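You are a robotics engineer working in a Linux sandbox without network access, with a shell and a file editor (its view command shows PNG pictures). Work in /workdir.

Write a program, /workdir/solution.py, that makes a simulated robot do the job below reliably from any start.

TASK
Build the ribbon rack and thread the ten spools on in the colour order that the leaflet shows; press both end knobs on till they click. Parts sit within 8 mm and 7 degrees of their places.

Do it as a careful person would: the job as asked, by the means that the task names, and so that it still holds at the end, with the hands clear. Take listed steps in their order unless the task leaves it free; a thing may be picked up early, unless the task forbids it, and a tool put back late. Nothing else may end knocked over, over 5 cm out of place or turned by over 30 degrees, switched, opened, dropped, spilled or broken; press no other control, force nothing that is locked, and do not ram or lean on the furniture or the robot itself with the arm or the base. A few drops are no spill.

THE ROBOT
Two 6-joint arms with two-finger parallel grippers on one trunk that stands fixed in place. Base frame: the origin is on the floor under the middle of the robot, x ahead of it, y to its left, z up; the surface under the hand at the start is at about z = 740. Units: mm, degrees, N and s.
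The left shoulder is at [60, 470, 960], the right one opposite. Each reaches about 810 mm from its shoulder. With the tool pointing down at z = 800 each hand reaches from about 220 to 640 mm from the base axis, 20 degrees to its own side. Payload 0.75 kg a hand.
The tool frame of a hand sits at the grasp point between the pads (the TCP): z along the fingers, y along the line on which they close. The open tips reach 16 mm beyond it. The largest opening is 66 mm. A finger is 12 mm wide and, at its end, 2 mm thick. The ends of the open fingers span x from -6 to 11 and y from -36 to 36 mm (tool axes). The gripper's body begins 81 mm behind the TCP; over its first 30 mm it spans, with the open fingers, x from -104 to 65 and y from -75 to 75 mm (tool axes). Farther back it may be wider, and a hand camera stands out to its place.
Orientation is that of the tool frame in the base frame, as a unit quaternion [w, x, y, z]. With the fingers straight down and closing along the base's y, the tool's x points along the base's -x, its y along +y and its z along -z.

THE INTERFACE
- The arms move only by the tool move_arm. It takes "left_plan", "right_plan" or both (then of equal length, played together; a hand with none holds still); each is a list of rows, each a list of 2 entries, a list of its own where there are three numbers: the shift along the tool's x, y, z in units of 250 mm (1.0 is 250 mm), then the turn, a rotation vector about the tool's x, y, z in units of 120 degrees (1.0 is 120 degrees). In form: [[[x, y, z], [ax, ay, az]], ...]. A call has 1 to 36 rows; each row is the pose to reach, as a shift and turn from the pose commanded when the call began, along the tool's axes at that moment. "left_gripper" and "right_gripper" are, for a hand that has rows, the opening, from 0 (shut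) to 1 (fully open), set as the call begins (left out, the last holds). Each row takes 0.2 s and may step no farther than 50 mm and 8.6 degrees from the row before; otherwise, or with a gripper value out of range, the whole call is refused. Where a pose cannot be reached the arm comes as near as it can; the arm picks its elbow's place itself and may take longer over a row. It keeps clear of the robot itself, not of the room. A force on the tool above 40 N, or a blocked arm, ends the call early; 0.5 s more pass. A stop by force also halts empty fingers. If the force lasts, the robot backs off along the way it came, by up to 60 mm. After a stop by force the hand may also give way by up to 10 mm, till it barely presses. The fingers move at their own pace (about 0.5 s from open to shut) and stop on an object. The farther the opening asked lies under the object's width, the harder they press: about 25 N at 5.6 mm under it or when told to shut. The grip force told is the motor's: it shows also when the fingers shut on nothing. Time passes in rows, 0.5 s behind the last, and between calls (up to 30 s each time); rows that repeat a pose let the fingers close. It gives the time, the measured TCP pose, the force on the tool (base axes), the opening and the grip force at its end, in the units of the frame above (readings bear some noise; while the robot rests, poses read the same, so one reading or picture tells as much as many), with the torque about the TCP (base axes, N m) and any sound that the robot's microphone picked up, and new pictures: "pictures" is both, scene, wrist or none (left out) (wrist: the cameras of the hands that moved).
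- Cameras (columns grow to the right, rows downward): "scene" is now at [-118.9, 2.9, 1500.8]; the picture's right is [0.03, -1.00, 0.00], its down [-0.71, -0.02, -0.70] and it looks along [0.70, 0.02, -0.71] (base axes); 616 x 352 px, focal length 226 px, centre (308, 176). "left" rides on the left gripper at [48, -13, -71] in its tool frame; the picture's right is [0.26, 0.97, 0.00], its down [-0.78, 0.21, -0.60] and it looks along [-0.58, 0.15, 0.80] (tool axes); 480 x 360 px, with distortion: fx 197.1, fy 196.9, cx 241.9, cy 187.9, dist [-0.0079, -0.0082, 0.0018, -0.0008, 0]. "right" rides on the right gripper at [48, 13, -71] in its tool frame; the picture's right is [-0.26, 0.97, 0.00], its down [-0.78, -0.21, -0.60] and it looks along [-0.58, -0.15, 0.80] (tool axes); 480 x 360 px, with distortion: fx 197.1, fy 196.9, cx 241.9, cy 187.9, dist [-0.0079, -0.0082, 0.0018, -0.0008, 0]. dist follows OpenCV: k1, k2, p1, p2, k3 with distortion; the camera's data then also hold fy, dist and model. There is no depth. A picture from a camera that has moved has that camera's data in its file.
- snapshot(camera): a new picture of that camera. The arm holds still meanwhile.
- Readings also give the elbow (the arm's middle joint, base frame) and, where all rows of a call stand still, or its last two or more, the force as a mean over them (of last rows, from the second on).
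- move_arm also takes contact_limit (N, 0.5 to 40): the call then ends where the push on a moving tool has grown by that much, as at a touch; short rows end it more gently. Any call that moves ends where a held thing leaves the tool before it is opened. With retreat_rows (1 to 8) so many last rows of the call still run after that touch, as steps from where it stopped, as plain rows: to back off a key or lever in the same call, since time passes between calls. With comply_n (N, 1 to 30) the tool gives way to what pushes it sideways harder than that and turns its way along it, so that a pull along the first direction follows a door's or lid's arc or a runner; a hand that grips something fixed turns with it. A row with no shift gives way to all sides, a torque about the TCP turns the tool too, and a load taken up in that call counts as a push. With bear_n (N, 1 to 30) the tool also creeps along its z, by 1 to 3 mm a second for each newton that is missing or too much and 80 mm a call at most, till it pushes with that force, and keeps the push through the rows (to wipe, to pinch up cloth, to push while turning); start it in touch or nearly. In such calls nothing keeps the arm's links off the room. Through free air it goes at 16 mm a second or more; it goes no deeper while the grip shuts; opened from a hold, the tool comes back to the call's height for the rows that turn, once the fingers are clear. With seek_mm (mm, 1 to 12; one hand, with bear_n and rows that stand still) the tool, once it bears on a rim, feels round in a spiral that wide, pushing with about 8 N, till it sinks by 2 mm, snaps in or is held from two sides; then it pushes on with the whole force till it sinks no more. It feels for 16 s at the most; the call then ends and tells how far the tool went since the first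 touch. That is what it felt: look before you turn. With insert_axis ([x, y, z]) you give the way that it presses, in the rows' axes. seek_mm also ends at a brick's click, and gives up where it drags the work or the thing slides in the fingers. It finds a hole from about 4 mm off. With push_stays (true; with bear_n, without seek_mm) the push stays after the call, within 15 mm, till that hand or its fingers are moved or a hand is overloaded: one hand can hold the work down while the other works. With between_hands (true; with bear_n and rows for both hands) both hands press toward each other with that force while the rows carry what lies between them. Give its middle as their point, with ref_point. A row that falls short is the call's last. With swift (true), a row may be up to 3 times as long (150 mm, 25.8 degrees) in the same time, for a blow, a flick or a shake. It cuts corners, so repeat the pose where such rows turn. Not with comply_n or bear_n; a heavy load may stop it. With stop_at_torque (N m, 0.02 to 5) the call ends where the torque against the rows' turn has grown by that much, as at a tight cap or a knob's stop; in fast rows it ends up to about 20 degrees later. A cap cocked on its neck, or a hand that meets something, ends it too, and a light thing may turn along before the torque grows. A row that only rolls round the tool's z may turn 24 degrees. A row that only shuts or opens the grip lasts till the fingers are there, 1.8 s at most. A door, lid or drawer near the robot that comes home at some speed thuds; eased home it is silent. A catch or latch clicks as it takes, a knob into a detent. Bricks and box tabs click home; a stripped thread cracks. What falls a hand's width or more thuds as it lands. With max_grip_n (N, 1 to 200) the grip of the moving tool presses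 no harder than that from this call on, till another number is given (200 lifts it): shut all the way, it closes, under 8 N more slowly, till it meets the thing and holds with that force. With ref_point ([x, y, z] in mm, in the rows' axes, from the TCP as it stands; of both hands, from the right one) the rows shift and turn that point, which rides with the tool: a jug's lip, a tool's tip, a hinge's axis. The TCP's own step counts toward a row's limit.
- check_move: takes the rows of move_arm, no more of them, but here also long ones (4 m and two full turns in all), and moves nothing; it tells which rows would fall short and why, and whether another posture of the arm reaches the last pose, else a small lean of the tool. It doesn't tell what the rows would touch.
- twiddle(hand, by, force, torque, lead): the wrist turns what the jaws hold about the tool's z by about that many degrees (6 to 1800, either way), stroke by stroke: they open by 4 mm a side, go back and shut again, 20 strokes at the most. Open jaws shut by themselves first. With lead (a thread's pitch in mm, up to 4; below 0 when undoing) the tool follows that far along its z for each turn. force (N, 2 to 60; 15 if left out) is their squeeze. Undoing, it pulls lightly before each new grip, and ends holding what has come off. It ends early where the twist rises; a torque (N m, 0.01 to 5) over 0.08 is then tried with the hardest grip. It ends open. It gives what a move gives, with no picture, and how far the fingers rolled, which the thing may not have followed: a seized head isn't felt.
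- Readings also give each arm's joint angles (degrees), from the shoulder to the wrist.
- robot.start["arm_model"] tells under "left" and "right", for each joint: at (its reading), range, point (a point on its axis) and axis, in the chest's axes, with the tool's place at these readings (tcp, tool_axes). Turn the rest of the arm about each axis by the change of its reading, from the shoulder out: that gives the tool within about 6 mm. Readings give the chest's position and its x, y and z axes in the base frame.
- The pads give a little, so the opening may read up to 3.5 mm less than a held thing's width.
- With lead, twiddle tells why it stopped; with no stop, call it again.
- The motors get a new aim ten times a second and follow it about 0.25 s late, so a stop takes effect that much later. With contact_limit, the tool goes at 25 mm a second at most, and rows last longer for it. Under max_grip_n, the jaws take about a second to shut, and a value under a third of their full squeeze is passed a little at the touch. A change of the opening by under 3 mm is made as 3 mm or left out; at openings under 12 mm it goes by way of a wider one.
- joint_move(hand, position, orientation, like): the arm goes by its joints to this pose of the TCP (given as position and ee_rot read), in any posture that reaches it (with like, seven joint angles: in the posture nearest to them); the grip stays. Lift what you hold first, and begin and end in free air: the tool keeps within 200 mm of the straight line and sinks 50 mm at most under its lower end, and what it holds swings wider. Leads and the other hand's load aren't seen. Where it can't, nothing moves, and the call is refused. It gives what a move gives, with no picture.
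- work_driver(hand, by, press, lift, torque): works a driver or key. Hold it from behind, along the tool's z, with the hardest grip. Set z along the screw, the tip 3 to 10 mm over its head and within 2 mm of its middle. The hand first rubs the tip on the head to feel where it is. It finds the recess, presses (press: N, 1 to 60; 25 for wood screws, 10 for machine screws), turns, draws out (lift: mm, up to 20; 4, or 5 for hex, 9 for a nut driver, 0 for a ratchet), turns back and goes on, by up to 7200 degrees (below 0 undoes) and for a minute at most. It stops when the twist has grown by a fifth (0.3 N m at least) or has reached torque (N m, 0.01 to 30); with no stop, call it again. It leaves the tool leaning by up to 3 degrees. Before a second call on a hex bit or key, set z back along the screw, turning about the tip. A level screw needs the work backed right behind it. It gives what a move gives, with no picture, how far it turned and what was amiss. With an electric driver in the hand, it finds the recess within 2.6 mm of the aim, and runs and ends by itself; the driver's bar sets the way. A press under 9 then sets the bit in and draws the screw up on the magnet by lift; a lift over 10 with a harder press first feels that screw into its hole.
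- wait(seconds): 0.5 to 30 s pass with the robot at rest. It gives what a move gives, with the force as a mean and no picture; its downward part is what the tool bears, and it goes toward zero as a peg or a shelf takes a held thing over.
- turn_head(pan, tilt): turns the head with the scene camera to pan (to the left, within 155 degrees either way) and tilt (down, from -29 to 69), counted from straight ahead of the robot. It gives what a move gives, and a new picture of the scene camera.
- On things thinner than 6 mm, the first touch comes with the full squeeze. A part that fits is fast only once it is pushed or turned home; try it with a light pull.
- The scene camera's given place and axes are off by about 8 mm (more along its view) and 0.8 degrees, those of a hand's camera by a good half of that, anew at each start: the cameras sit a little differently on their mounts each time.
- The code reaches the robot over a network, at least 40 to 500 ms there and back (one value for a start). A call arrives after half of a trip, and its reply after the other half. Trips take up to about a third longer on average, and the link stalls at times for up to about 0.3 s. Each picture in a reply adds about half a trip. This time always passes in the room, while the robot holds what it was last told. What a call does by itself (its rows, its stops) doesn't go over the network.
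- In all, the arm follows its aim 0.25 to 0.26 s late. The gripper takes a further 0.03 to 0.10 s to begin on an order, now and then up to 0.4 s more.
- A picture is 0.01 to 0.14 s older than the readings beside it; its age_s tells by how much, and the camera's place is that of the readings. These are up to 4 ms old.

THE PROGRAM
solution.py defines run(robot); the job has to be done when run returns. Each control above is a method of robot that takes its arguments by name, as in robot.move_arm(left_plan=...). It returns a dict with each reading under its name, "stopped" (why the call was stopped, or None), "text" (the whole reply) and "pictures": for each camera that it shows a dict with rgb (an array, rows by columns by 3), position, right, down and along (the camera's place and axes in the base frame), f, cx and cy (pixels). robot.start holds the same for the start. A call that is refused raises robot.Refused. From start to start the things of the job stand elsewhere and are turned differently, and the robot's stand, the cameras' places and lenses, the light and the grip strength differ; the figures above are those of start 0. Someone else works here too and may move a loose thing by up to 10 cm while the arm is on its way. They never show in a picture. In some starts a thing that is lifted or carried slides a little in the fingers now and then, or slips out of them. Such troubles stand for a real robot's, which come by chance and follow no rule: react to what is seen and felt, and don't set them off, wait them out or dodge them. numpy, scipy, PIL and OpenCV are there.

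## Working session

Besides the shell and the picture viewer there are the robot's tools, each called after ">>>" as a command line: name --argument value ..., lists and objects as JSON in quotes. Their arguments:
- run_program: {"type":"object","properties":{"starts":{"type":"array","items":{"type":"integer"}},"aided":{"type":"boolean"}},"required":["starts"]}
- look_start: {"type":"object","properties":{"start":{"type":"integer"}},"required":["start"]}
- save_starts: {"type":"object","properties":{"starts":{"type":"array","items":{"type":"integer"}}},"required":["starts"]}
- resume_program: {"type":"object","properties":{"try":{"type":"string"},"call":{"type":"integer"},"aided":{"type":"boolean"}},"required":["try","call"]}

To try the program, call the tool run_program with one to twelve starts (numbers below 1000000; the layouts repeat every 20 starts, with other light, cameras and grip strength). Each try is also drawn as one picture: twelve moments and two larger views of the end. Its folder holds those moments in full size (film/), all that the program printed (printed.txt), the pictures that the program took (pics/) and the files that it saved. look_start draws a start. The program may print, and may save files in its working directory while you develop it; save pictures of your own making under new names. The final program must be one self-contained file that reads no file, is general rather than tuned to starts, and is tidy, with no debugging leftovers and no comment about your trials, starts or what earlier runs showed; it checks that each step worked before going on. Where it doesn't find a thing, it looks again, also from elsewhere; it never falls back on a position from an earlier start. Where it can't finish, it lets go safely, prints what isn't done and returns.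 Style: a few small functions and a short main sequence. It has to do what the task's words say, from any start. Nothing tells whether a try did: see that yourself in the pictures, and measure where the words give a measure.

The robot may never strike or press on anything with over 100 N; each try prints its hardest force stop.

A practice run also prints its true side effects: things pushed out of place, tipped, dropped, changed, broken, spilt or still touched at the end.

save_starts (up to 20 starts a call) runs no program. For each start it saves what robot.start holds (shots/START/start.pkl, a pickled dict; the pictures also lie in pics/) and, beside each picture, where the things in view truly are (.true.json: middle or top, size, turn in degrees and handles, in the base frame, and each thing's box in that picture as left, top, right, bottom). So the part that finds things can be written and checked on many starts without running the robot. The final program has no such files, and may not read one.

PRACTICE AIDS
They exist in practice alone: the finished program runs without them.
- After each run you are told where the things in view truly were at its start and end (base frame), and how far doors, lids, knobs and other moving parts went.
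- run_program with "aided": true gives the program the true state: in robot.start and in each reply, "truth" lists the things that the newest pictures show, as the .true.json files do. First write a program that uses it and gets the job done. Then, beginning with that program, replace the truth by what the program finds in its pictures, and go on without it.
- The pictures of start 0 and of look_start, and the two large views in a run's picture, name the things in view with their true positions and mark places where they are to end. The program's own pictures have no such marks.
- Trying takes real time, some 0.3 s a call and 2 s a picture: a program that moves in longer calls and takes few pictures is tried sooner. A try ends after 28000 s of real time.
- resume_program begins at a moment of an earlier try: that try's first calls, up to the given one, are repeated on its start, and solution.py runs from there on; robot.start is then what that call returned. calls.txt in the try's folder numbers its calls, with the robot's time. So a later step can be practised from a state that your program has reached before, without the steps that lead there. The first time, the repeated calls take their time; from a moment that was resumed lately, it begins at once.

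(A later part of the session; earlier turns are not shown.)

```bash
cd /workdir && cat src/d_arm.py src/e_parts.py
```

```text
# ---------------------------------------------------------------- the arms

UPPER_ARM, FOREARM, WRIST = np.array([59.55, 0, 299.95]), 300, 199.75
JOINT_AXES = np.array([Z, Y, Y, X, Y, X])
LINKS = [np.eye(4), np.eye(4), pose(UPPER_ARM, -90 * Y), np.eye(4), pose(FOREARM * X), np.eye(4)]
TOOL = pose(WRIST * X, 90 * Y)
LOWEST, HIGHEST = np.array([(-100, -50, 24, -168, 14, -168), (100, 66, 150, 168, 110, 168)])
LEVERS = np.array([9, 9, 6, 2.5, 3.5, 1.5])  # about how many mm a degree of each joint counts for
STIFFNESS = np.array([1.35, 4.5, 5, 1.1, 1.2, 1.2])  # N m a degree
FOREARM_SHAPES = [box("hand", (-50, 345), around(0, 45), around(0, 45), None)]
OPEN = 66


class Failure(Exception):
    """A step did not work out."""


def chain(angles):
    """The frames of the six joints and of the tool, seen from the shoulder."""
    frames, T = [], np.eye(4)
    for link, axis, turn in zip(LINKS, JOINT_AXES, np.moveaxis(angles, -1, 0)):
        T = T @ link @ turned(axis, turn)
        frames.append(T)
    return frames + [T @ TOOL]


def joint_angles(T):
    """The inverse of chain, elbow up and wrist bent forward. Too far a pose gets a straight elbow."""
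    T = T @ inv(TOOL)
    x, y, z = np.moveaxis(T[..., :3, 3], -1, 0)
    upper, offset = norm(UPPER_ARM), np.arctan2(*UPPER_ARM[::2])
    span = np.minimum(norm(T[..., :3, 3], axis=-1), upper + FOREARM - 1e-6)
    rise = np.arccos(np.clip((upper ** 2 + span ** 2 - FOREARM ** 2) / (2 * upper * span), -1, 1))
    bend = np.arccos(np.clip((span ** 2 - upper ** 2 - FOREARM ** 2) / (2 * upper * FOREARM), -1, 1))
    arm = np.degrees([np.arctan2(y, x), np.arctan2(np.hypot(x, y), z) - rise - offset, bend + offset])
    W = inv(turned(Z, arm[0]) @ turned(Y, arm[1] + arm[2] - 90)) @ T
    wrist = [np.arctan2(W[..., 1, 0], -W[..., 2, 0]), np.arccos(np.clip(W[..., 0, 0], -1, 1)),
             np.arctan2(W[..., 0, 1], W[..., 0, 2])]
    return np.moveaxis(np.concatenate([arm, np.degrees(wrist)]), 0, -1)


def strain(angles):
    """0 for an easy posture, growing toward the joints' limits and infinite beyond them."""
    room = np.minimum(angles - LOWEST, HIGHEST - angles)
    return np.where(room.min(-1) < 0, np.inf, (np.maximum(1 - room / (10, 8, 25, 30, 20, 20), 0) ** 2).sum(-1))


def between(A, B, count):
    """Poses on the straight way from A to B, without A."""
    return A @ stepped(np.linspace(0, 1, count + 1)[1:, None] * gap(B, A))


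def friction(angles, direction):
    """How far each joint's command is expected to lie ahead of the joint, while it moves one way."""
    load = norm(chain(angles)[4][..., :2, 3], axis=-1, keepdims=True) / 400 - 1
    return ((0, -.95, -.4, 0, 0, 0) + load * (0, -.75, -.4, 0, 0, 0)
            + direction * ((.3, .65, .4, .15, .15, .22) + load * (.1, .75, .3, 0, 0, 0)))


class Joints(Frame):
    """The tool where the joints place it. The filter corrects the joints' zeros."""

    def __init__(self, name, parent):
        super().__init__(name, parent)
        self.angles, self.zeros = np.zeros((2, 6))

    def twists(self):
        frames = self.parent.pose @ self.frames
        return np.transpose([twists(T)[:, 3:] @ axis for T, axis in zip(frames, JOINT_AXES)])

    def correct(self, step):
        self.zeros = self.zeros + step
        self.frames = np.array(chain(self.angles + self.zeros))
        self.local = self.frames[-1]


class Arm:
    """One arm: its frames in the belief, and moves that make up for the friction of its joints."""
    PLAY = spread(.7, .25)

    def __init__(self, robot, side, belief):
        self.robot, self.side, self.belief = robot, side, belief
        model, chest = robot.start["arm_model"][side], np.array(robot.start["chest position"])
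        self.origin = pose(chest + model["point"][1])
        self.shoulder = belief.add(Frame(side + " shoulder", None, self.origin), spread(4, .3))
        self.joints = belief.add(Joints(side + " joints", self.shoulder), (1, 1, 1, 2.5, 3, 4))
        self.tool = belief.add(Frame(side + " hand", self.joints), self.PLAY)
        mount = inv(self.read_pose(robot.start)) @ camera_pose(robot.start["pictures"][side])
        self.camera = belief.add(Frame(side + " camera", self.tool, mount), spread(2, .45))
        self.camera.cast = self.held = self.other = self.guided = None
        self.learned, self.direction = np.zeros((3, 6)), np.zeros(6, int)
        self.read(robot.start)
        self.command = self.aim = self.angles

    @property
    def angles(self):
        return self.joints.angles

    def read_pose(self, reply):
        turn = Rotation.from_quat(np.roll(reply[self.side + "_ee_rot"], -1)).as_rotvec(degrees=True)
        return pose(reply[self.side + "_position"], turn)

    def read(self, reply):
        angles = joint_angles(inv(self.origin) @ self.read_pose(reply))
        keep = np.exp(-norm((angles - self.angles) * LEVERS) / 300 - .005)
        self.tool.correct((keep - 1) * gap(self.tool.local, np.eye(4)))
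        self.belief.loosen(self.tool, self.PLAY * np.sqrt(1 - keep ** 2), keep)
        self.joints.angles = angles
        self.joints.correct(0)
        self.opening, self.force = reply[self.side + "_opening"], np.array(reply[self.side + "_contact_force"])
        self.tool.shapes, self.shot = hand_shapes(round(self.opening)), reply["pictures"].get(self.side)

    def call(self, control, **arguments):
        try:
            reply = getattr(self.robot, control)(**arguments)
        except self.robot.Refused as refusal:
            raise Failure(f"the robot refused a move: {refusal}") from None
        for arm in (self, self.other):
            arm.read(reply)
        return reply

    def holds(self, width):
        return width - 5 < self.opening < width + 2.5

    def angles_for(self, T):
        """The joint readings at which the tool truly stands at T."""
        return joint_angles(inv(self.shoulder.pose) @ T @ inv(self.tool.local)) - self.joints.zeros

    def pose_at(self, angles):
        return self.shoulder.pose @ chain(angles + self.joints.zeros)[-1] @ self.tool.local

    def forearm(self):
        return Frame("forearm", self.shoulder, self.joints.frames[3], FOREARM_SHAPES)

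    def synchronise(self):
        """Commands the present posture outright, so that the commanded pose is known."""
        T = self.origin @ chain(self.angles)[-1]
        self.command = self.aim = self.angles
        self.call("joint_move", hand=self.side, position=T[:3, 3].tolist(),
                  orientation=np.roll(Rotation.from_matrix(T[:3, :3]).as_quat(), 1).tolist())

    def commands(self, path):
        """The path with each joint's friction added, by the way in which that joint is moving."""
        lag, last, commands = self.command - self.angles, self.angles, []
        self.moved = np.zeros(6, bool)
        for angles in path:
            moving = abs(angles - last) * LEVERS > .45
            self.direction = np.where(moving, np.sign(angles - last), self.direction).astype(int)
            self.moved |= moving
            ahead = friction(angles, self.direction) + self.learned[self.direction, range(6)]
            lag, last = np.where(self.moved, ahead, lag), np.where(moving, angles, last)
            commands.append(last + lag)
        return commands

    def rows(self, commands):
        """Joint commands as rows of a plan, which count from the present command."""
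        steps = [gap(T, chain(self.command)[-1]) for T in chain(np.array(commands))[-1]]
        return {self.side + "_plan": [[(step[:3] / 250).tolist(), (step[3:] / 120).tolist()] for step in steps]}

    def done(self, reply, command):
        """Whether a call went to its end. If not, the robot now holds the measured posture."""
        complete = not reply["stopped"] and "out of reach" not in reply["text"]
        self.command = command if complete else self.angles
        return complete

    def send(self, commands, opening=None, look=False):
        """Plays joint commands, with more rows between them where the steps are long."""
        rows = [self.command]
        for command in commands:
            step = gap(chain(command)[-1], chain(rows[-1])[-1])
            rows += list(np.linspace(rows[-1], command, int(max(norm(step[:3]) / 46, norm(step[3:]) / 8)) + 2)[1:])
        options = {} if opening is None else {self.side + "_gripper": float(np.clip(opening / OPEN, 0, 1))}
        for first in range(1, len(rows), 36):
            some = rows[first:first + 36]
            if look and first + 36 >= len(rows):
                options["pictures"] = "wrist"
            complete = self.done(self.call("move_arm", **self.rows(some), **options), some[-1])
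            if self.held and self.opening < self.width / 2:
                raise Failure(f"the {self.held.name} slipped out of the fingers")
            if not complete:
                return False
        return True

    def follow(self, path, free=True, **options):
        """Goes along postures. In free air, it learns the friction from where it ends."""
        self.aim = path[-1]
        arrived = self.send(self.commands(path), **options)
        if arrived and free:
            surprise = np.clip(self.aim - self.angles, -.7, .7) * self.moved
            self.learned[self.direction, range(6)] += (.4, .4, .4, .25, .25, .25) * surprise
        return arrived

    def settle(self, tolerance=1., point=np.zeros(3)):
        """Corrects what the last move left over, until a point of the tool's frame is where it should be."""
        for _ in range(3):
            miss = gap(chain(self.angles)[-1] @ pose(point), chain(self.aim)[-1] @ pose(point))
            if max(norm(miss[:3]), 1.2 * norm(miss[3:])) < tolerance or not self.follow([self.aim]):
                break

    def leaning(self, force, point, angles):
        """Commands that raise the tool's push at a world point to a force, in a given posture."""
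        moves = self.joints.twists()
        lean = np.degrees(force @ (moves[:3] + np.cross(moves[3:].T, point).T)) / 1000 / STIFFNESS
        goal = angles + lean + friction(angles, np.tanh(lean / .3)) + self.learned.mean(0)
        self.direction[:], self.aim = 0, angles
        return np.linspace(self.command, goal, 5)[[1, 2, 3, 4, 4, 4]]

    def press(self, force, point):
        return self.send(self.leaning(force, point, self.angles))

    def relax(self):
        """Takes all push off the joints."""
        return self.send(self.leaning(0 * X, 0 * X, self.angles)[:4])

    def line(self, T, pace=25):
        """The postures of a straight move to T, at `pace` mm a row."""
        step = gap(T, self.tool.pose)
        return self.angles_for(between(self.tool.pose, T, int(max(norm(step[:3]), 4 * norm(step[3:])) / pace) + 1))

    def glide(self, postures, pace=40):
        """The postures of a move by the joints through some postures, eased at both ends."""
        corners = np.array([self.angles, *postures])
        way = np.r_[0, np.cumsum(norm(np.diff(corners, axis=0) * np.maximum(LEVERS, 4.5), axis=1) + 1e-6)]
        share = np.linspace(0, 1, int(1.3 * way[-1] / pace) + 2)[1:]
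        along = way[-1] * (share - .1 * np.sin(2 * np.pi * share))
        return np.transpose([np.interp(along, way, joint) for joint in corners.T])


def together(commands):
    """Plays joint commands of both arms in one call, and returns what was heard meanwhile."""
    first, second = commands
    reply = first.call("move_arm", **first.rows(commands[first]), **second.rows(commands[second]))
    for arm in commands:
        arm.done(reply, commands[arm][-1])
    return str(reply.get("heard", ""))


# ---------------------------------------------------------------- parts and their grips

DOWN = turned(Y, 180)
HALF_TURNS = pose(turn=180 * np.array([0 * X, Z, X, Y]))
ROLLS = turned(Y, np.arange(0, 360, 15))
TIP = FINGER[0][0]


class Part(Frame):
    """A body with its ways to look the same, to lie on a flat top and to be gripped.
    A part whose place is not known has no shapes. `threaded` lists the spools on a rod."""

    def __init__(self, name, parent, local, shapes, symmetries=(), rests=(0 * X,), grips=()):
        super().__init__(name, parent, local, shapes)
        self.corners = np.vstack([shape.corners for shape in shapes])
        size = np.ptp(self.corners, axis=0)
        self.skin = skin(shapes, np.sqrt(size @ np.roll(size, 1) / 130))
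        self.model, self.symmetries, self.rests, self.threaded = shapes, np.array(symmetries), rests, []
        self.grips, self.widths, self.costs = (np.array([grip[k] for grip in grips]) for k in range(3))

    def middle(self):
        return placed(self.pose, self.skin[0]).mean(0)


def grip(place, heading, pitch, depth):
    """A tool pose from above, turned by `heading`, pitched about the line on which the fingers close,
    with the tips `depth` beyond a place."""
    return pose(place, heading * Z) @ DOWN @ turned(Y, pitch) @ pose((depth - TIP) * Z)


def drum_grips(y, width, headings, depths):
    return [(grip(y * Y, heading, pitch, depth), width, (pitch / 70) ** 2 + (max(depths) - depth) / 10)
            for heading in headings for pitch in range(-75, 76, 15) for depth in depths]


def make_upright(kit):
    grips = [(grip((0, 0, 72), 0, pitch, 14), 42, (pitch / 40) ** 2) for pitch in range(-50, 51, 10)]
    return Part("upright", kit, pose(UPRIGHT_HOME), upright_shapes(), HALF_TURNS[:2], grips=grips)


def make_tie(kit):
    faces = [(grip((x, 0, z), 0, pitch, 0), 7.6, (pitch / 70) ** 2 + abs(x) / 50 + (z + 4) / 30)
             for x in (-28, -12, -6, 0, 6, 12, 28) for z in (-4, 5) for pitch in range(-60, 61, 10)]
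    edges = [(turned(X, 90) @ grip(x * X, 0, pitch, 2), 32, 2 + (pitch / 40) ** 2)
             for x in (-30, 0, 30) for pitch in range(-45, 46, 15)]
    return Part("tie bar", kit, pose(TIE_HOME), tie_shapes(), HALF_TURNS, [0 * X, 90 * X], faces + edges)


def make_rod(kit, home):
    return Part("rod", kit, pose(home), rod_shapes(), ROLLS, [2.2 * X], drum_grips(-66, 11, (90, -90), (7, 11)))


def make_knob(kit, home):
    sides = drum_grips(0, 24, (90, -90), (3, 8)) + drum_grips(-3, 24, (90, -90), (3, 8))
    ends = [(grip(0 * X, heading, 0, depth), 2 * KNOB_HALF, .5 - depth / 20) for heading in (0, 180) for depth in (3, 8)]
    return Part("knob", kit, pose(home), knob_shapes(), ROLLS, [0 * X, 90 * X, -90 * X], sides + ends)


def make_spool(kit, colour):
    symmetries = np.concatenate([ROLLS, HALF_TURNS[1] @ ROLLS])
    faces = [(grip(10 * Z, 0, 0, 4), SPOOL_WIDTH, 1)]
    return Part(colour + " spool", kit, pose((*SPOOL_HOMES[colour], 23.4)), spool_shapes(colour), symmetries,
                [0 * X, 90 * X], drum_grips(0, 47, (90,), (7, 13)) + faces)


@functools.cache
def hand_points(opening):
    """Points all over the hand, closer together on the fingers."""
    shapes = hand_shapes(opening)
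    pitches = [24] * 4 + [6, 14] * 2
    return np.vstack([points for shape, pitch in zip(shapes, pitches)
                      for points in (shape.corners, skin([shape], pitch)[0])])


def clearance(bodies, poses, points, far=25):
    """For each pose: how near points that ride on it come to the bodies, up to `far`."""
    world = placed(poses, points).reshape(-1, 3)
    nearest = np.full(len(poses), float(far))
    for body in bodies:
        T = body.pose
        corners = placed(T, np.vstack([shape.corners for shape in body.shapes]))
        near = np.flatnonzero(world[:, 2] < corners[:, 2].max() + far)
        near = near[(abs(world[near, :2] - (corners.max(0) + corners.min(0))[:2] / 2)
                     < np.ptp(corners, axis=0)[:2] / 2 + far).all(1)]
        local = (world[near] - T[:3, 3]) @ T[:3, :3]
        for shape in body.shapes:
            close = ((local > shape.corners.min(0) - far) & (local < shape.corners.max(0) + far)).all(1)
            np.minimum.at(nearest, near[close] // len(points), shape.distance(local[close]))
    return nearest


def crowding(room):
    """The cost of passing something at this distance."""
    return np.where(room < .3, np.inf, 3 * np.maximum(1 - room / 9, 0) ** 2 + .3 * (1 - room / 25))
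```

```bash
cd /workdir && cat src/f_bench.py src/g_handling.py
```

```text
# ---------------------------------------------------------------- the bench

FLAT = spread((1, 1, .02), (.02, .02, .4))  # the doubt about a thing that may have slid a little
SLIP = spread((4, .4, 4), (.7, 4, .7))  # the same about a thing that slid between the fingers
HOVER = 70
PARKED = np.array([0, -15, 105, 0, 85, 0.])
OVERVIEW = [(-100, -270, 0), (60, -250, 0), (-130, -60, 0), (-100, 150, 0), (60, 120, 0)]


def back(mm):
    return pose(-mm * Z)


def best(cost):
    if not np.isfinite(cost).any():
        raise Failure("no hand reaches there")
    return np.unravel_index(cost.argmin(), cost.shape) if cost.ndim > 1 else cost.argmin()


class Bench:
    """The robot, the kit and what is known about them."""

    def __init__(self, robot):
        self.robot, self.belief, self.pictures = robot, Belief(), []
        self.arms = [Arm(robot, side, self.belief) for side in ("left", "right")]
        self.left, self.right = self.arms
        self.left.other, self.right.other = self.right, self.left
        self.kit = Part("kit", None, pose((0, 0, TABLE_HEIGHT + MAT_THICKNESS)), kit_shapes() + base_shapes())
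        self.belief.add(self.kit, spread(0, 0)).shapes = kit_shapes()
        self.base = Part("base", self.kit, np.eye(4), base_shapes())
        self.room = Frame("room", self.kit, shapes=room_shapes())
        self.upright, self.tie = make_upright(self.kit), make_tie(self.kit)
        self.rods = [make_rod(self.kit, home) for home in ROD_HOMES]
        self.knobs = [make_knob(self.kit, home) for home in KNOB_HOMES]
        self.spools = {colour: make_spool(self.kit, colour) for colour in SPOOL_HOMES}
        self.parts = [self.base, self.upright, self.tie, *self.rods, *self.knobs, *self.spools.values()]
        for part in self.parts:
            self.belief.add(part, spread(1, (1, .01, 1)))
        self.belief.loosen(self.base, FLAT, keep=0)
        self.upright.shapes = self.tie.shapes = ()

    def at(self, *place):
        """A point of the kit's frame in the world."""
        return (self.kit.pose @ (*place, 1))[:3]

    # Seeing

    def jumps(self):
        """The parts that may have moved at a stroke, each with how far and along which axes."""
        held = [(arm.held, SLIP, arm.tool.pose) for arm in self.arms if arm.held and not arm.guided]
        return held + [(self.base, 4 * FLAT, self.base.pose @ pose(-60 * Y))]

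    def observe(self, shot, camera):
        """Updates the belief from a picture. Where a part fits it badly, a jump of that part is tried."""
        picture, parts = Picture(shot, camera), [part for part in self.parts if part.shapes]
        fit = Fit(self.belief, picture).run(self.kit, parts)
        for part, doubt, axes in self.jumps():
            due, found = fit.tally(part)
            if due >= 12 and found < .72 * due:
                before = self.belief.cov.copy()
                self.belief.loosen(part, doubt, axes=axes)
                trial = Fit(self.belief, picture).run(self.kit, parts)
                now_due, now_found = trial.tally(part)
                if now_found > max(found + 4, max(found / due + .12, .45) * now_due):
                    fit = trial
                else:
                    self.belief.cov = before
        fit.apply()
        if self.kit in fit.present:
            picture.balance(self.belief.bodies())
            camera.cast = picture.cast
            from_kit = inv(self.kit.pose)
            picture.camera = Frame(camera.name, self.kit, from_kit @ picture.pose)
            picture.hands = [Frame("hand", self.kit, from_kit @ arm.tool.pose, arm.tool.shapes) for arm in self.arms]
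            self.pictures = self.pictures[-4:] + [picture]
        return fit

    def look(self, arm):
        if not arm.shot:
            arm.send([arm.command], look=True)
        shot, arm.shot = arm.shot, None
        if arm.held and not arm.guided:
            self.belief.loosen(arm.held, SLIP / 12, axes=arm.tool.pose)
        return self.observe(shot, arm.camera)

    def find_kit(self):
        """Finds the mat with its base in a picture of the head's camera."""
        shot = self.robot.turn_head(pan=0, tilt=55)["pictures"]["scene"]
        camera = self.belief.add(Frame("head camera", None, camera_pose(shot)), spread((7, 7, 12), .8))
        evidence = Evidence(Picture(shot, camera), self.kit, [arm.tool for arm in self.arms])
        grid = np.array(list(itertools.product(range(350, 750, 20), range(-200, 500, 20), [self.kit.pose[2, 3]])))
        poses = np.concatenate([pose(grid, yaw * Z) for yaw in (-12, 0, 12)])
        self.belief.put(self.kit, poses[evidence.colour(poses)[0].argmax()], spread((10, 10, 2), (.2, .2, 5)))
        return self.observe(shot, camera)

    def view(self, arm, target, distance, unlike, room=20, subject=None):
        """Takes a picture of a point from about this far, along a line unlike some others, which it adds to them."""
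        sight = unit(arm.camera.local[:3, :3] @ (0, -.25, 1))
        turns = np.array(list(itertools.product(range(0, 360, 20), range(-60, 51, 10), range(-40, 41, 20), (1, 1.35, 1.8))))
        poses = turned(Z, turns[:, 0]) @ turned(Y, 180 + turns[:, 1]) @ turned(X, turns[:, 2])
        poses = pose(target) @ poses @ pose(-arm.camera.local[:3, 3] - distance * turns[:, 3:] * sight)
        lines, angles = poses[:, :3, :3] @ sight, arm.angles_for(poses)
        cost = (angle(lines, -Z) / 45) ** 2 + 2 * np.log(turns[:, 3]) + norm(angles - arm.angles, axis=1) / 250
        cost += sum(2 * np.exp(-(angle(lines, line) / 30) ** 2) for line in unlike)
        cost += 2 * (render(self.obstacles(arm, [subject]), target, -lines)[0] < distance)
        few = np.argsort(cost + strain(angles))[:500]
        k = few[best(cost[few] + self.cost(arm, poses[few], OPEN, margin=room))]
        unlike.append(lines[k])
        self.travel(arm, angles[k], opening=None if arm.held else OPEN, look=True)
        return self.look(arm)

    def nearer(self, point):
        """The arm that is better placed to look at a point."""
        return min(self.arms, key=lambda arm: norm(arm.origin[:3, 3] - point) + 150 * bool(arm.held))

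    def scan(self, spots):
        """Takes pictures of some points from well above whatever may stand there."""
        lines = []
        for spot in spots:
            arm = self.nearer(spot)
            self.park(arm.other)
            self.view(arm, spot, 300, lines, room=90)

    def sees(self, part, arm):
        """Whether a part shows where it is believed to be, in one of two close views."""
        lines = []
        return any(part in self.view(arm, part.middle(), 170, lines, subject=part).present for _ in range(2))

    def locate(self, part, middle, radius):
        """The likeliest pose of a part that lies near a point, and what the latest pictures say for it."""
        others = [body for body in [self.kit] + self.parts if body.shapes and not body.rides_on(part)]
        evidences = [Evidence(picture, part, others + picture.hands) for picture in self.pictures]
        random = np.random.default_rng(len(self.pictures))
        places = np.c_[middle[:2] + random.uniform(-radius, radius, (120 * radius, 2)), np.zeros(120 * radius)]
        kit = placed(inv(self.kit.pose), places)
        places[:, 2] = self.at(0, 0, 0)[2] - MAT_THICKNESS * ~within(kit, MAT)
        places[:, 2] += BASE_TOP * (self.base in others) * within(placed(inv(self.base.pose), places), BASE)
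        poses = []
        for rest in part.rests:
            lift = -placed(pose(turn=rest), part.corners)[:, 2].min()
            poses.append(pose(places + lift * Z, np.outer(random.uniform(0, 360, len(places)), Z)) @ pose(turn=rest))
        poses = np.concatenate(poses)
        for count, every, jitter in ((4000, 23, 4), (600, 7, 2.5), (150, 3, 1.5), (150, 1, 1), (150, 1, .5)):
            poses = poses[np.argsort(-merit(evidences, poses, every))[:count]]
            steps = random.normal(size=(3, count, 6)) * spread(jitter, (jitter / 5, jitter / 5, jitter))
            shaken = pose(poses[:, :3, 3] + steps[..., :3], steps[..., 3:]) @ pose(-poses[:, :3, 3]) @ poses
            poses = np.concatenate([poses, *shaken])
        merits = merit(evidences, poses)
        return poses[merits.argmax()], merits.max()

    def lose(self, part):
        """Notes that a part is no longer where it was."""
        self.belief.attach(part, self.kit)
        part.shapes, self.pictures = (), []
        for rod in self.rods:
            rod.threaded = [spool for spool in rod.threaded if spool is not part]

    def find(self, part):
        """Looks for a lost part around where it was, then all over the mat."""
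        middle = np.r_[part.middle()[:2], self.at(0, 0, 10)[2]]
        everywhere = [self.at(*spot) for spot in OVERVIEW]
        for spots, radius in (([] if self.pictures else [middle] * 2, 170), ([middle] * 3, 170), (everywhere, 450)):
            self.scan(spots)
            T, score = self.locate(part, middle, radius)
            if score > .2:
                part.shapes = part.model
                self.belief.put(part, T, spread(3, 3))
                self.park(self.nearer(part.middle()).other)
                if self.sees(part, self.nearer(part.middle())):
                    return
                part.shapes = ()
        self.belief.put(part, pose(middle), spread(3, 3))
        raise Failure(f"the {part.name} is nowhere to be seen")

    def confirm(self, part):
        """Makes sure that a part is where it is believed to be. Tells whether the last move's picture was enough."""
        arm = next((arm for arm in self.arms if arm.shot), self.nearer(part.middle()))
        if part in self.look(arm).present:
            return True
        if not self.sees(part, arm):
            self.lose(part)
            raise Failure(f"the {part.name} is not where it should be")
        return False

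    def touched(self):
        """Allows for the rack having been pushed a little."""
        self.belief.loosen(self.base, FLAT, axes=self.base.pose @ pose(-60 * Y))
        self.belief.loosen(self.kit, FLAT / 4)

    # Moving

    def obstacles(self, arm, ignore=()):
        bodies = [body for body in self.belief.bodies() if body not in (arm.tool, arm.held, *ignore)]
        return [self.room] + bodies + [arm.other.forearm()] * (arm.other.tool in bodies)

    def cost(self, arm, poses, opening=None, ignore=(), margin=0):
        """How bad each tool pose is for the joints and for the hand's room; infinite where it can't be."""
        cost = strain(arm.angles_for(poses))
        good = np.isfinite(cost)
        points = hand_points(round(arm.opening if opening is None else opening))
        cost[good] += crowding(clearance(self.obstacles(arm, ignore), poses[good], points, 25 + margin) - margin)
        return cost

    def travel(self, arm, goal, **options):
        """Moves to a posture by the joints, over whatever is in the way."""
        points = hand_points(round(max(arm.opening, options.get("opening") or 0)))
        if arm.held:
            points = np.vstack([points, placed(arm.held.local, arm.held.skin[0])])
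        start, up = arm.angles, np.array([0, -1, 0, 0, 0, 0])
        routes = [[start + first * up, goal + last * up, goal]
                  for first, last in itertools.product((0, 6, 14, 28), repeat=2)]
        routes += [[np.r_[start[0], PARKED[1:3], start[3:]], np.r_[goal[0], PARKED[1:3], goal[3:]], goal + 10 * up, goal]]
        costs = []
        for route in routes:
            path = arm.glide(route, 20)
            room = clearance(self.obstacles(arm), arm.pose_at(path), points)
            ends = np.minimum(room[0] + .3 * norm((path - start) * LEVERS, axis=1),
                              room[-1] + .3 * norm((path - goal) * LEVERS, axis=1))
            costs.append(len(path) + 8 * np.maximum(np.minimum(ends, 20) - room, 0).max() + 1e4 * (room < np.minimum(ends, 4)).any())
            if costs[-1] == len(path) and len(costs) == 1:
                break
        if min(costs) > 1e4:
            raise Failure("no free way")
        if not arm.follow(arm.glide(routes[np.argmin(costs)]), **options):
            raise Failure("the arm was stopped on its way")

    def back_off(self, arm):
        """Takes a hand out of a tight place by the freest of a few straight moves."""
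        ways = [back(HOVER), inv(arm.tool.pose) @ pose(HOVER * Z) @ arm.tool.pose]
        paths = [between(arm.tool.pose, arm.tool.pose @ way, 7) for way in ways]
        rooms = [clearance(self.obstacles(arm), path, hand_points(round(arm.opening))).sum()
                 - 100 * np.isinf(strain(arm.angles_for(path))).sum() for path in paths]
        if min(rooms) < 7 * 25:
            arm.follow(arm.angles_for(paths[np.argmax(rooms)]), free=False)

    def park(self, arm):
        if abs(arm.angles - PARKED).max() > 3:
            self.travel(arm, PARKED)

    def slide(self, arm, T, pace=15, **options):
        """Moves the tool straight to a pose through free air."""
        if not arm.follow(arm.line(T, pace), **options):
            raise Failure("the arm was stopped on its way")


# ---------------------------------------------------------------- picking and handing over

HANDOVER = 4  # what a handover costs beside a poor posture or a tight fit
SPARE = 18  # how much wider than a part the fingers are before they shut on it


def leaning_cost(tools):
    return (angle(tools[..., :3, 2], -Z) / 70) ** 4


def grip_costs(bench, arm, part, poses, spare, ignore):
    """The cost of each grip (columns) in each of a part's symmetric stances (rows), over some poses
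    of the part. At the last of these the hand also has to come or go."""
    tools = [T @ part.symmetries[:, None] @ part.grips for T in poses]
    cost = leaning_cost(tools[-1])
    for T, weight in [(T, 1 / len(tools)) for T in tools] + [(tools[-1] @ back(mm), .3) for mm in (HOVER / 2, HOVER)]:
        cost[cost > 8] = np.inf
        for width in np.unique(part.widths):
            good = np.isfinite(cost) & (part.widths == width)
            cost[good] += weight * bench.cost(arm, T[good], min(width + spare, OPEN), ignore)
    return cost


def placing_costs(bench, arm, part, goals):
    """What each grip costs for bringing a part to some poses."""
    cost = grip_costs(bench, arm, part, goals, 10, [part, arm.other.tool]).min(0) if goals else np.inf
    return part.costs + np.minimum(cost, 3 * HANDOVER)


def second_grips(part, hold, width, costs):
    """The cost of each stance and grip while another hand has the part by `hold`."""
    cost = np.tile(np.where(costs < costs.min() + 3, costs, np.inf), (len(part.symmetries), 1))
    holds = part.symmetries[:, None] @ part.grips
    cost[angle(holds[..., :3, 2], hold[:3, 2]) < 60] = np.inf
    first = [Frame("hand", None, hold, hand_shapes(round(opening))) for opening in (width, width + 10)]
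    for mm, own in itertools.product((0, 20), np.unique(part.widths)):
        good = np.isfinite(cost) & (part.widths == own)
        for opening, hand in ((min(own + SPARE, OPEN), first[0]), (own, first[1])):
            cost[good] += crowding(clearance([hand], holds[good] @ back(mm), hand_points(round(opening))) - 2) / 2
    return cost


def choose(bench, part, goals):
    """The hand, its pose on the part and the part's width there that best suit picking and placing."""
    placing = {arm: placing_costs(bench, arm, part, goals) for arm in bench.arms}
    options = []
    for arm in bench.arms:
        take = grip_costs(bench, arm, part, [pose(40 * Z) @ part.pose, part.pose], SPARE, [arm.other.tool])
        options += [(take[:, k].min() + placing[arm][k], take[:, k].min() + part.costs[k], arm,
                     part.symmetries[take[:, k].argmin()] @ part.grips[k], part.widths[k]) for k in range(len(part.grips))]
    totals, takes = np.transpose([option[:2] for option in options])
    for k in np.argsort(takes)[:16]:
        arm, hold, width = options[k][2:]
        if takes[k] + HANDOVER + placing[arm.other].min() < totals.min():
            totals[k] = min(totals[k], takes[k] + HANDOVER + second_grips(part, hold, width, placing[arm.other]).min())
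    return options[best(totals)][2:]


def grasp(bench, arm, part, hold, width):
    """Shuts the fingers on a part, coming from the place above its grip."""
    bench.slide(arm, part.pose @ hold @ back(22), opening=width + SPARE, look=True)
    bench.look(arm)
    bench.slide(arm, part.pose @ hold @ back(4), 10)
    arm.settle(2)
    bench.slide(arm, part.pose @ hold, 5)
    arm.settle(1.3)
    arm.send([arm.command] * 3, opening=0)
    if not arm.holds(width):
        arm.send([arm.command] * 3, opening=width + SPARE)
        bench.belief.loosen(part, spread(3, 5))
        raise Failure(f"the fingers missed the {part.name}")
    bench.belief.attach(part, arm.tool)
    bench.belief.loosen(part, spread((.7, 2, .7), (1.5, .7, 1.5)), axes=arm.tool.pose)
    arm.held, arm.width, arm.guided = part, width, False


def let_go(bench, arm):
    """Opens the fingers and draws the hand back."""
    arm.held = None
    arm.send([arm.command] * 2, opening=arm.width + 14)
    bench.slide(arm, arm.tool.pose @ back(HOVER), look=True)


def pick(bench, part, goals):
    arm, hold, width = choose(bench, part, goals)
    bench.park(arm.other)
    hover = hold @ back(HOVER)
    bench.travel(arm, arm.angles_for(part.pose @ hover), opening=OPEN, look=True)
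    if not bench.confirm(part):
        bench.travel(arm, arm.angles_for(part.pose @ hover))
    grasp(bench, arm, part, hold, width)
    bench.slide(arm, pose(45 * Z) @ arm.tool.pose, 10, look=True)
    bench.look(arm)
    return arm


def meeting(bench, giver, holds, costs):
    """The pose of the held part at which the other hand best takes it, and which of some holds it uses."""
    taker, part = giver.other, giver.held
    places = np.array(list(itertools.product((300, 370, 440), (-60, 0, 60), (900, 950))))
    poses = pose(np.resize(places, (5400, 3)), Rotation.random(5400, random_state=0).as_rotvec(degrees=True))
    tools = {giver: poses @ inv(part.local) + 0 * holds[:, None], taker: poses @ holds[:, None]}
    stations = [(arm, T @ back(mm)) for arm, T in tools.items() for mm in (0, HOVER)]
    cost = costs[:, None] + sum(strain(arm.angles_for(T)) + leaning_cost(T) / 8 for arm, T in stations) / 2
    few = np.unravel_index(np.argsort(cost, axis=None)[:200], cost.shape)
    k = best(cost[few] + sum(bench.cost(arm, T[few], OPEN, [part, arm.other.tool], 10) for arm, T in stations))
    return poses[few[1][k]], few[0][k]


def hand_over(bench, giver, goals):
    """Passes the held part to the other hand, by the grip that is best for bringing it to some poses."""
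    taker, part = giver.other, giver.held
    cost = second_grips(part, inv(part.local), giver.width, placing_costs(bench, taker, part, goals))
    stances, grips = np.unravel_index(np.argsort(cost, axis=None)[:12], cost.shape)
    holds = part.symmetries[stances] @ part.grips[grips]
    T, k = meeting(bench, giver, holds, cost[stances, grips])
    bench.park(taker)
    bench.travel(giver, giver.angles_for(tool_for(giver, T)), look=True)
    bench.look(giver)
    bench.travel(taker, taker.angles_for(part.pose @ holds[k] @ back(HOVER)), opening=OPEN, look=True)
    bench.look(taker)
    grasp(bench, taker, part, holds[k], part.widths[grips[k]])
    let_go(bench, giver)
    bench.belief.loosen(part, spread(1.5, 3))
    bench.park(giver)
    bench.look(taker)
    return taker


def tool_for(arm, T):
    """Where the tool has to be for its part to be at T."""
    return T @ inv(arm.held.local)


def stance_costs(bench, arm, goals):
    """What it costs to bring the held part to some poses, in each of its symmetric stances."""
    tools = [tool_for(arm, T @ arm.held.symmetries) for T in goals]
    cost = sum(bench.cost(arm, T, arm.width + 10, [arm.other.tool]) for T in tools) / len(tools)
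    return cost + .3 * bench.cost(arm, tools[-1] @ back(HOVER), arm.width + 10, [arm.other.tool]) + leaning_cost(tools[-1])


def bring(bench, part, goals):
    """Brings a part to the first of some poses, in a hand that can take it on through the others."""
    arm = next((arm for arm in bench.arms if arm.held is part), None) or pick(bench, part, goals)
    cost = stance_costs(bench, arm, goals)
    for _ in range(2):
        if cost.min() > HANDOVER and cost.min() > HANDOVER + placing_costs(bench, arm.other, part, goals).min():
            arm = hand_over(bench, arm, goals)
            cost = stance_costs(bench, arm, goals)
    bench.park(arm.other)
    bench.travel(arm, arm.angles_for(tool_for(arm, goals[0] @ part.symmetries[best(cost)])), look=True)
    bench.look(arm)
    return arm


def put_down(bench, arm):
    """Lays the held part on a free spot of the mat."""
    part = arm.held
    spots = np.array(list(itertools.product(*[np.linspace(low + 40, high - 40, 9) for low, high in MAT], [0])))
    poses = np.concatenate([pose(turn=rest) @ part.symmetries for rest in part.rests])
    poses = pose(np.outer(3 - placed(poses, part.corners)[..., 2].min(1), Z)) @ poses
    poses = (bench.kit.pose @ pose(spots)[:, None] @ poses).reshape(-1, 4, 4)
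    cost = leaning_cost(tool_for(arm, poses)) + strain(arm.angles_for(tool_for(arm, poses)))
    few = np.argsort(cost)[:300]
    cost = cost[few] + bench.cost(arm, tool_for(arm, poses[few]), arm.width + 14)
    T = tool_for(arm, poses[few[best(cost + crowding(clearance(bench.obstacles(arm), poses[few], part.skin[0])))]])
    bench.travel(arm, arm.angles_for(pose(40 * Z) @ T))
    bench.slide(arm, pose(-2 * Z) @ T, 8)
    bench.belief.attach(part, bench.kit)
    let_go(bench, arm)
```

```bash
cd /workdir && cat src/h_fitting.py src/z_main.py
```

```text
# ---------------------------------------------------------------- leading parts in

def sideways(way, mm):
    """Shifts across a way: none at first, then to each side."""
    first = unit(np.cross(way, X))
    return pose(mm * np.array([0 * first, first, -first, np.cross(way, first), np.cross(first, way)]))


class Seat:
    """A part's place on another one and the straight way into it. `lead` is the part's leading point,
    which meets the way's mouth `depth` mm before the place and may be `play` mm off to go in."""

    def __init__(self, part, parent, place, way, lead, depth, play):
        self.part, self.parent, self.local = part, parent, pose(place)
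        self.way, self.lead, self.depth, self.play = way, lead * way, depth, play

    def pose(self, short=0.):
        return self.parent.pose @ self.local @ pose(-short * self.way)

    def stance(self):
        """The symmetric stance that the part is nearest to."""
        turns = inv(self.pose() @ self.part.symmetries) @ self.part.pose
        return self.part.symmetries[np.trace(turns, axis1=1, axis2=2).argmax()]

    def error(self):
        """How far the part's leading point is short of its place and to the side of its way, and the part's tilt."""
        T = inv(self.pose()) @ self.part.pose @ inv(self.stance())
        shift = (T @ (*self.lead, 1))[:3] - self.lead
        return -shift @ self.way, norm(np.cross(shift, self.way)), angle(T[:3, :3] @ self.way, self.way)

    def direction(self):
        return self.pose()[:3, :3] @ self.way


def advance(bench, arm, seat, end, pace, shift=np.eye(4)):
    """Moves the held part along its way until it is `end` mm short of its seat, and looks."""
    start, stance = seat.error()[0], seat.stance()
    shorts = np.linspace(start, end, int(abs(start - end) / pace) + 2)[1:]
    touching = min(start, end) < seat.depth + 2
    path = arm.angles_for(np.array([tool_for(arm, shift @ seat.pose(short) @ stance) for short in shorts]))
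    arm.follow(path, not touching, look=True)
    arm.guided = end < seat.depth
    if touching:
        bench.touched()
    bench.look(arm)


def enter(bench, arm, seat):
    """Aims the held part at the mouth of its way and leads it in. After a miss it backs off and aims anew."""
    lead_in = min(10, seat.depth / 2)
    for shift in sideways(seat.direction(), .8 * seat.play):
        for clear in (13, 7, 4):
            if clear == 13 or seat.error()[1] > seat.play / 2:
                advance(bench, arm, seat, seat.depth + clear, 3, shift)
        advance(bench, arm, seat, seat.depth - lead_in, 2, shift)
        if seat.error()[0] < seat.depth - .6 * lead_in:
            return
        advance(bench, arm, seat, seat.depth + 20, 4)
    raise Failure(f"the {seat.part.name} does not go in")


def feed(arm, start, stroke, step=12):
    """Moves the tool from a pose by a stroke, in short steps. Where it catches, it backs off
    and tries again a little to the side. Returns how much of the stroke is left."""
    way, distance = unit(stroke), norm(stroke)
    done = (arm.tool.pose - start)[:3, 3] @ way
    for shift in sideways(way, 1.3):
        gain = stride = 0
        while done < distance - 2.5 and gain >= stride / 2:
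            stride = min(step, distance - done)
            arm.follow(arm.line(shift @ pose((done + stride) * way) @ start, 4), free=False)
            gain = (arm.tool.pose - start)[:3, 3] @ way - done
            done += gain
        if done > distance - 4:
            break
        done -= 3
        arm.follow(arm.line(pose(done * way) @ start, 2), free=False)
    return distance - done


def insert(bench, seat, end):
    """Leads a part into its way until it is `end` mm short of its seat. Returns the arm, which still holds it."""
    arm = bring(bench, seat.part, [seat.pose(seat.depth + 20), seat.pose(end)])
    enter(bench, arm, seat)
    short = seat.error()[0]
    start = between(arm.tool.pose, tool_for(arm, seat.pose(short) @ seat.stance()), 2)[0]
    feed(arm, start, (short - end) * seat.direction())
    bench.touched()
    return arm


def withdraw(bench, arm, seat, reason):
    """Takes the held part out of its way again."""
    bench.belief.loosen(seat.part, SLIP, axes=arm.tool.pose)
    advance(bench, arm, seat, seat.depth + 20, 4)
    raise Failure(f"the {seat.part.name} {reason}")


def deposit(bench, arm, seat):
    """Eases off, and notes that the held part now rests in its way."""
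    arm.relax()
    T = seat.pose(seat.error()[0])
    bench.belief.attach(seat.part, seat.parent)
    bench.belief.put(seat.part, T, spread(1, 1))


def borne(arm, slack):
    """Lowers the held part and tells whether it came to rest on something, within some slack."""
    start = arm.tool.pose
    arm.follow(arm.line(pose(-(slack + 10) * Z) @ start, 3), free=False)
    sunk = start[2, 3] - arm.tool.pose[2, 3]
    arm.follow(arm.line(pose(-slack / 2 * Z) @ start, 3), free=False)
    return sunk < slack + 6.5


# ---------------------------------------------------------------- pushing with the fingertips

@functools.cache
def pokes():
    """Tool poses in which the shut fingertips touch the origin from the side of +y, and their costs."""
    turns = np.array(list(itertools.product(range(0, 360, 15), (0, 15, 30, 45, 60), range(0, 360, 30))))
    poses = turned(Y, turns[:, 0]) @ turned(X, 90 + turns[:, 1]) @ turned(Z, turns[:, 2])
    tips = np.array(list(itertools.product(FINGER[0][1], (-2, 2), [TIP])))
    weights = np.exp(-placed(poses, tips)[..., 1])
    return poses @ pose(-weights @ tips / weights.sum(1, keepdims=True)), (turns[:, 1] / 60) ** 2


class Poke:
    """A hand that pushes on the end face of a round part, `y` along its axis, by some stroke."""

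    def __init__(self, bench, arm, part, y, stroke=0.):
        self.bench, self.arm, self.part, self.end = bench, arm, part, pose(y * Y, (y < 0) * 180 * Z)
        poses, cost = pokes()
        cost = cost + leaning_cost(self.face() @ poses)
        for out, hover, opening in ((0, 0, 0), (-stroke, 0, 0), (15, 0, 0), (15, 45, OPEN)):
            good = np.isfinite(cost)
            tools = self.face(out) @ poses[good] @ back(hover)
            cost[good] += bench.cost(arm, tools, opening, [arm.other.tool] + [part] * (not hover))
        self.cost, self.hand = cost.min(), poses[cost.argmin()]

    def face(self, out=0.):
        """The face's pose, with its y pointing outward."""
        return self.part.pose @ self.end @ pose(out * Y)

    def tool(self, out=0.):
        return self.face(out) @ self.hand

    def offset(self):
        """Where the fingertips are, seen from the face."""
        return gap(self.arm.tool.pose @ inv(self.hand), self.face())[:3]

    def inspect(self):
        """Looks at the face through open fingers."""
        best(np.array([self.cost]))
        self.bench.travel(self.arm, self.arm.angles_for(self.tool(15) @ back(45)), opening=OPEN, look=True)
        if not self.bench.confirm(self.part):
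            self.bench.travel(self.arm, self.arm.angles_for(self.tool(15) @ back(45)))

    def approach(self):
        self.arm.send([self.arm.command] * 2, opening=0)
        self.bench.slide(self.arm, self.tool(15))
        self.bench.slide(self.arm, self.tool(4), 4)
        self.arm.settle(2.5)

    def retreat(self):
        """Draws back and looks at the face again."""
        self.bench.touched()
        self.arm.follow(self.arm.line(self.tool(15), 5), free=False)
        self.bench.slide(self.arm, self.tool(15) @ back(45))
        self.arm.send([self.arm.command] * 2, opening=OPEN, look=True)
        self.bench.look(self.arm)


def squeeze(pokes, forces):
    """Presses two faces toward each other, ever harder, and keeps the fingertips at their middles.
    Tells whether something was heard to snap."""
    aims = {poke: np.zeros(3) for poke in pokes}

    def lean(force):
        return together({poke.arm: poke.arm.leaning(
            -force * poke.face()[:3, 1], poke.face()[:3, 3], poke.arm.angles_for(poke.face() @ pose(aim) @ poke.hand))
            for poke, aim in aims.items()})

    heard = ""
    for force in forces:
        heard += lean(force)
        drifts = [poke.offset() * (1, 0, 1) for poke in pokes]
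        if "snap" in heard or "click" in heard or norm(drifts, axis=1).max() > 7:
            break
        for poke, drift in zip(pokes, drifts):
            aims[poke] -= drift
    heard += lean(force / 2)
    aims = {poke: 2 * Y for poke in pokes}
    lean(0)
    return "snap" in heard or "click" in heard


# ---------------------------------------------------------------- the steps of the leaflet

def fit_upright(bench):
    seat = Seat(bench.upright, bench.base, SLOT_FLOOR * Z, -Z, 0, BASE_TOP - SLOT_FLOOR, 2)
    arm = insert(bench, seat, 0)
    arm.press(6 * seat.direction(), bench.upright.middle())
    if seat.error()[0] > 4:
        withdraw(bench, arm, seat, "jams in the slot")
    deposit(bench, arm, seat)
    let_go(bench, arm)
    bench.confirm(bench.upright)
    if seat.error()[0] > 3 or seat.error()[2] > 2.5:
        raise Failure("the upright is not down in its slot")


def hang(bench, rod, out, doubt):
    """Puts a rod where it hangs in its hole, with its head `out` mm from the upright."""
    pivot = bench.upright.pose @ pose((np.sign(rod.local[0, 3]) * HOLES[1], 0, HOLE_HEIGHT))
    droop, tilt = (1.7, .4) if rod.threaded else (.7, .9)
    bench.belief.put(rod, pivot @ turned(X, droop) @ pose((UPRIGHT_HALF + max(out, 0)) * Y), spread(.1, .01))
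    bench.belief.loosen(rod, spread((.1, doubt, .2), (tilt, 0, tilt)), axes=pivot)


def sticking_out(rod):
    return rod.local[1, 3] - UPRIGHT_HALF


def push_home(bench, rod):
    """Pushes a rod in until its head meets the upright. The rods slide freely, so this is done more than once."""
    arm = bench.left
    if arm.held:
        hand_over(bench, arm, [])
    bench.park(arm.other)
    bench.belief.loosen(rod, spread((0, 3, 0), 0))
    poke = Poke(bench, arm, rod, HEAD_LENGTH, sticking_out(rod))
    poke.inspect()
    if sticking_out(rod) > 1:
        poke.approach()
        start = poke.tool(4)
        hang(bench, rod, 0, 0)
        left = feed(arm, start, (poke.tool() - start)[:3, 3])
        arm.press(-3 * poke.face()[:3, 1], poke.face()[:3, 3])
        arm.relax()
        hang(bench, rod, left - 2, 1.5)
        poke.retreat()
    if sticking_out(rod) > 3:
        raise Failure("a rod does not go all the way in")


def fit_rod(bench, rod, x):
    if rod.parent is not bench.upright:
        seat = Seat(rod, bench.upright, (x, UPRIGHT_HALF, HOLE_HEIGHT), -Y, ROD_LENGTH, ROD_LENGTH, 2.7)
        arm = insert(bench, seat, 92)
        if seat.error()[0] > ROD_LENGTH - 25:
            withdraw(bench, arm, seat, "catches in its hole")
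        deposit(bench, arm, seat)
        let_go(bench, arm)
        bench.confirm(rod)
    push_home(bench, rod)


def shove(bench, rod, end):
    """Allows for a rod and its spools having been pushed along by something that came to `end` mm from its head."""
    hang(bench, rod, sticking_out(rod) + .7, 2)
    for spool in reversed(rod.threaded):
        middle = min(-spool.local[1, 3], end - SPOOL_WIDTH / 2)
        bench.belief.put(spool, rod.pose @ pose((0, -middle, -3.3)), spread((.3, 1.5, .2), (2, .1, 2)))
        end = middle - SPOOL_WIDTH / 2


def thread(bench, seat, rods, slack, end=0):
    """Threads a part on the ends of rods and feels that they bear it. Returns the arm, which is yet to let go."""
    arm = insert(bench, seat, end)
    if seat.error()[0] > 7 or not borne(arm, slack):
        for rod in rods:
            hang(bench, rod, sticking_out(rod) + seat.depth / 2, seat.depth / 2)
        withdraw(bench, arm, seat, "missed the rod")
    deposit(bench, arm, seat)
    return arm


def fit_spool(bench, rod, spool):
    if spool.parent is not rod:
        if sticking_out(rod) > 6:
            push_home(bench, rod)
        arm = thread(bench, Seat(spool, rod, (18 - ROD_LENGTH) * Y, Y, SPOOL_WIDTH / 2, 28, 5), [rod], 3.3)
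        rod.threaded.append(spool)
        shove(bench, rod, ROD_LENGTH)
        let_go(bench, arm)
    bench.confirm(spool)


def fit_tie(bench):
    if bench.tie.parent is not bench.upright:
        for rod in bench.rods:
            push_home(bench, rod)
        tips = np.mean([(rod.local @ (0, -ROD_LENGTH, 0, 1))[:3] for rod in bench.rods], axis=0)
        depth = KNOB_BORE + 2 * TIE_HALF + 1
        seat = Seat(bench.tie, bench.upright, tips + (depth - TIE_HALF) * Y, Y, TIE_HALF, depth, 3.5)
        arm = thread(bench, seat, bench.rods, 1.8)
        for rod in bench.rods:
            shove(bench, rod, ROD_LENGTH - depth + seat.error()[0])
        bench.belief.put(bench.tie, pose(-1.8 * Z) @ bench.tie.pose, spread(1, 1.5))
        let_go(bench, arm)
    bench.confirm(bench.tie)


def fit_knob(bench, rod, knob):
    if knob.parent is not rod:
        push_home(bench, rod)
        seat = Seat(knob, rod, (KNOB_BORE - KNOB_HALF - ROD_LENGTH) * Y, Y, KNOB_HALF, KNOB_BORE, 3.5)
        arm = thread(bench, seat, [rod], 1.5, -1)
        hang(bench, rod, sticking_out(rod) + 2, 2)
        bench.belief.put(knob, pose(-Z) @ seat.pose(1), spread(1, 2))
        bench.belief.loosen(bench.tie, spread((0, 1.5, 0), (1, 0, 1.5)))
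        let_go(bench, arm)
        bench.confirm(knob)
    pair = [Poke(bench, bench.left, rod, HEAD_LENGTH), Poke(bench, bench.right, knob, -KNOB_HALF)]
    for poke in pair:
        poke.inspect()
    for poke in pair:
        poke.approach()
    snapped = squeeze(pair, np.arange(2, 35, 2.5))
    for poke in reversed(pair):
        poke.retreat()
    if not snapped:
        raise Failure("a knob did not click")


# ---------------------------------------------------------------- the job

def survey(bench):
    """Finds the kit and calibrates both arms on it."""
    for arm in bench.arms:
        arm.synchronise()
        arm.follow(arm.glide([PARKED]))
    bench.find_kit()
    for arm, spots in ((bench.right, [(-90, -200), (-20, -270), (-100, -230)]),
                       (bench.left, [(-60, -20), (-90, 130), (30, 140), (-20, 170)])):
        bench.park(arm.other)
        bench.pictures, lines = [], []
        for spot in spots:
            fit = bench.view(arm, bench.at(*spot, 10), 310, lines, room=90)
        if bench.kit not in fit.present:
            raise Failure("the kit is not to be seen")


def recover(bench):
    """After a failure: notes what has left the fingers, and takes both hands out of the way."""
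    for arm in bench.arms:
        if arm.held and not arm.holds(arm.width):
            bench.lose(arm.held)
            arm.held = None
        arm.guided = False
        arm.relax()
        bench.back_off(arm)
    bench.touched()


def attempt(bench, step, *arguments):
    """Tries a step a few times, each after finding whatever has gone astray."""
    for left in reversed(range(5)):
        try:
            for part in bench.parts:
                if not part.shapes and step is not survey:
                    bench.find(part)
            return step(bench, *arguments)
        except Failure as failure:
            recover(bench)
            if not left:
                raise
            print(f"Trying again: {failure}.")


def leaflet(bench):
    """The steps in their order: what each is called, its function and that function's arguments."""
    far, near = bench.rods
    steps = [("finding the kit", survey), ("upright", fit_upright),
             ("far rod", fit_rod, far, HOLES[1]), ("near rod", fit_rod, near, HOLES[0])]
    for colours in COLOUR_ORDER:
        steps += [(colour + " spool", fit_spool, rod, bench.spools[colour]) for rod, colour in zip((near, far), colours)]
    steps += [("tie bar", fit_tie), ("far knob", fit_knob, far, bench.knobs[0]), ("near knob", fit_knob, near, bench.knobs[1])]
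    return steps


def clear_hands(bench):
    for arm in bench.arms:
        try:
            if arm.held:
                put_down(bench, arm)
            bench.park(arm)
        except Failure as failure:
            print(f"The {arm.side} hand is not clear: {failure}.")


def run(robot):
    bench = Bench(robot)
    steps = leaflet(bench)
    try:
        while steps:
            attempt(bench, *steps[0][1:])
            steps.pop(0)
        print("The rack is built.")
    except Failure as failure:
        print(f"Stopped, since {failure}. Not done: {', '.join(step[0] for step in steps)}.")
    clear_hands(bench)
```

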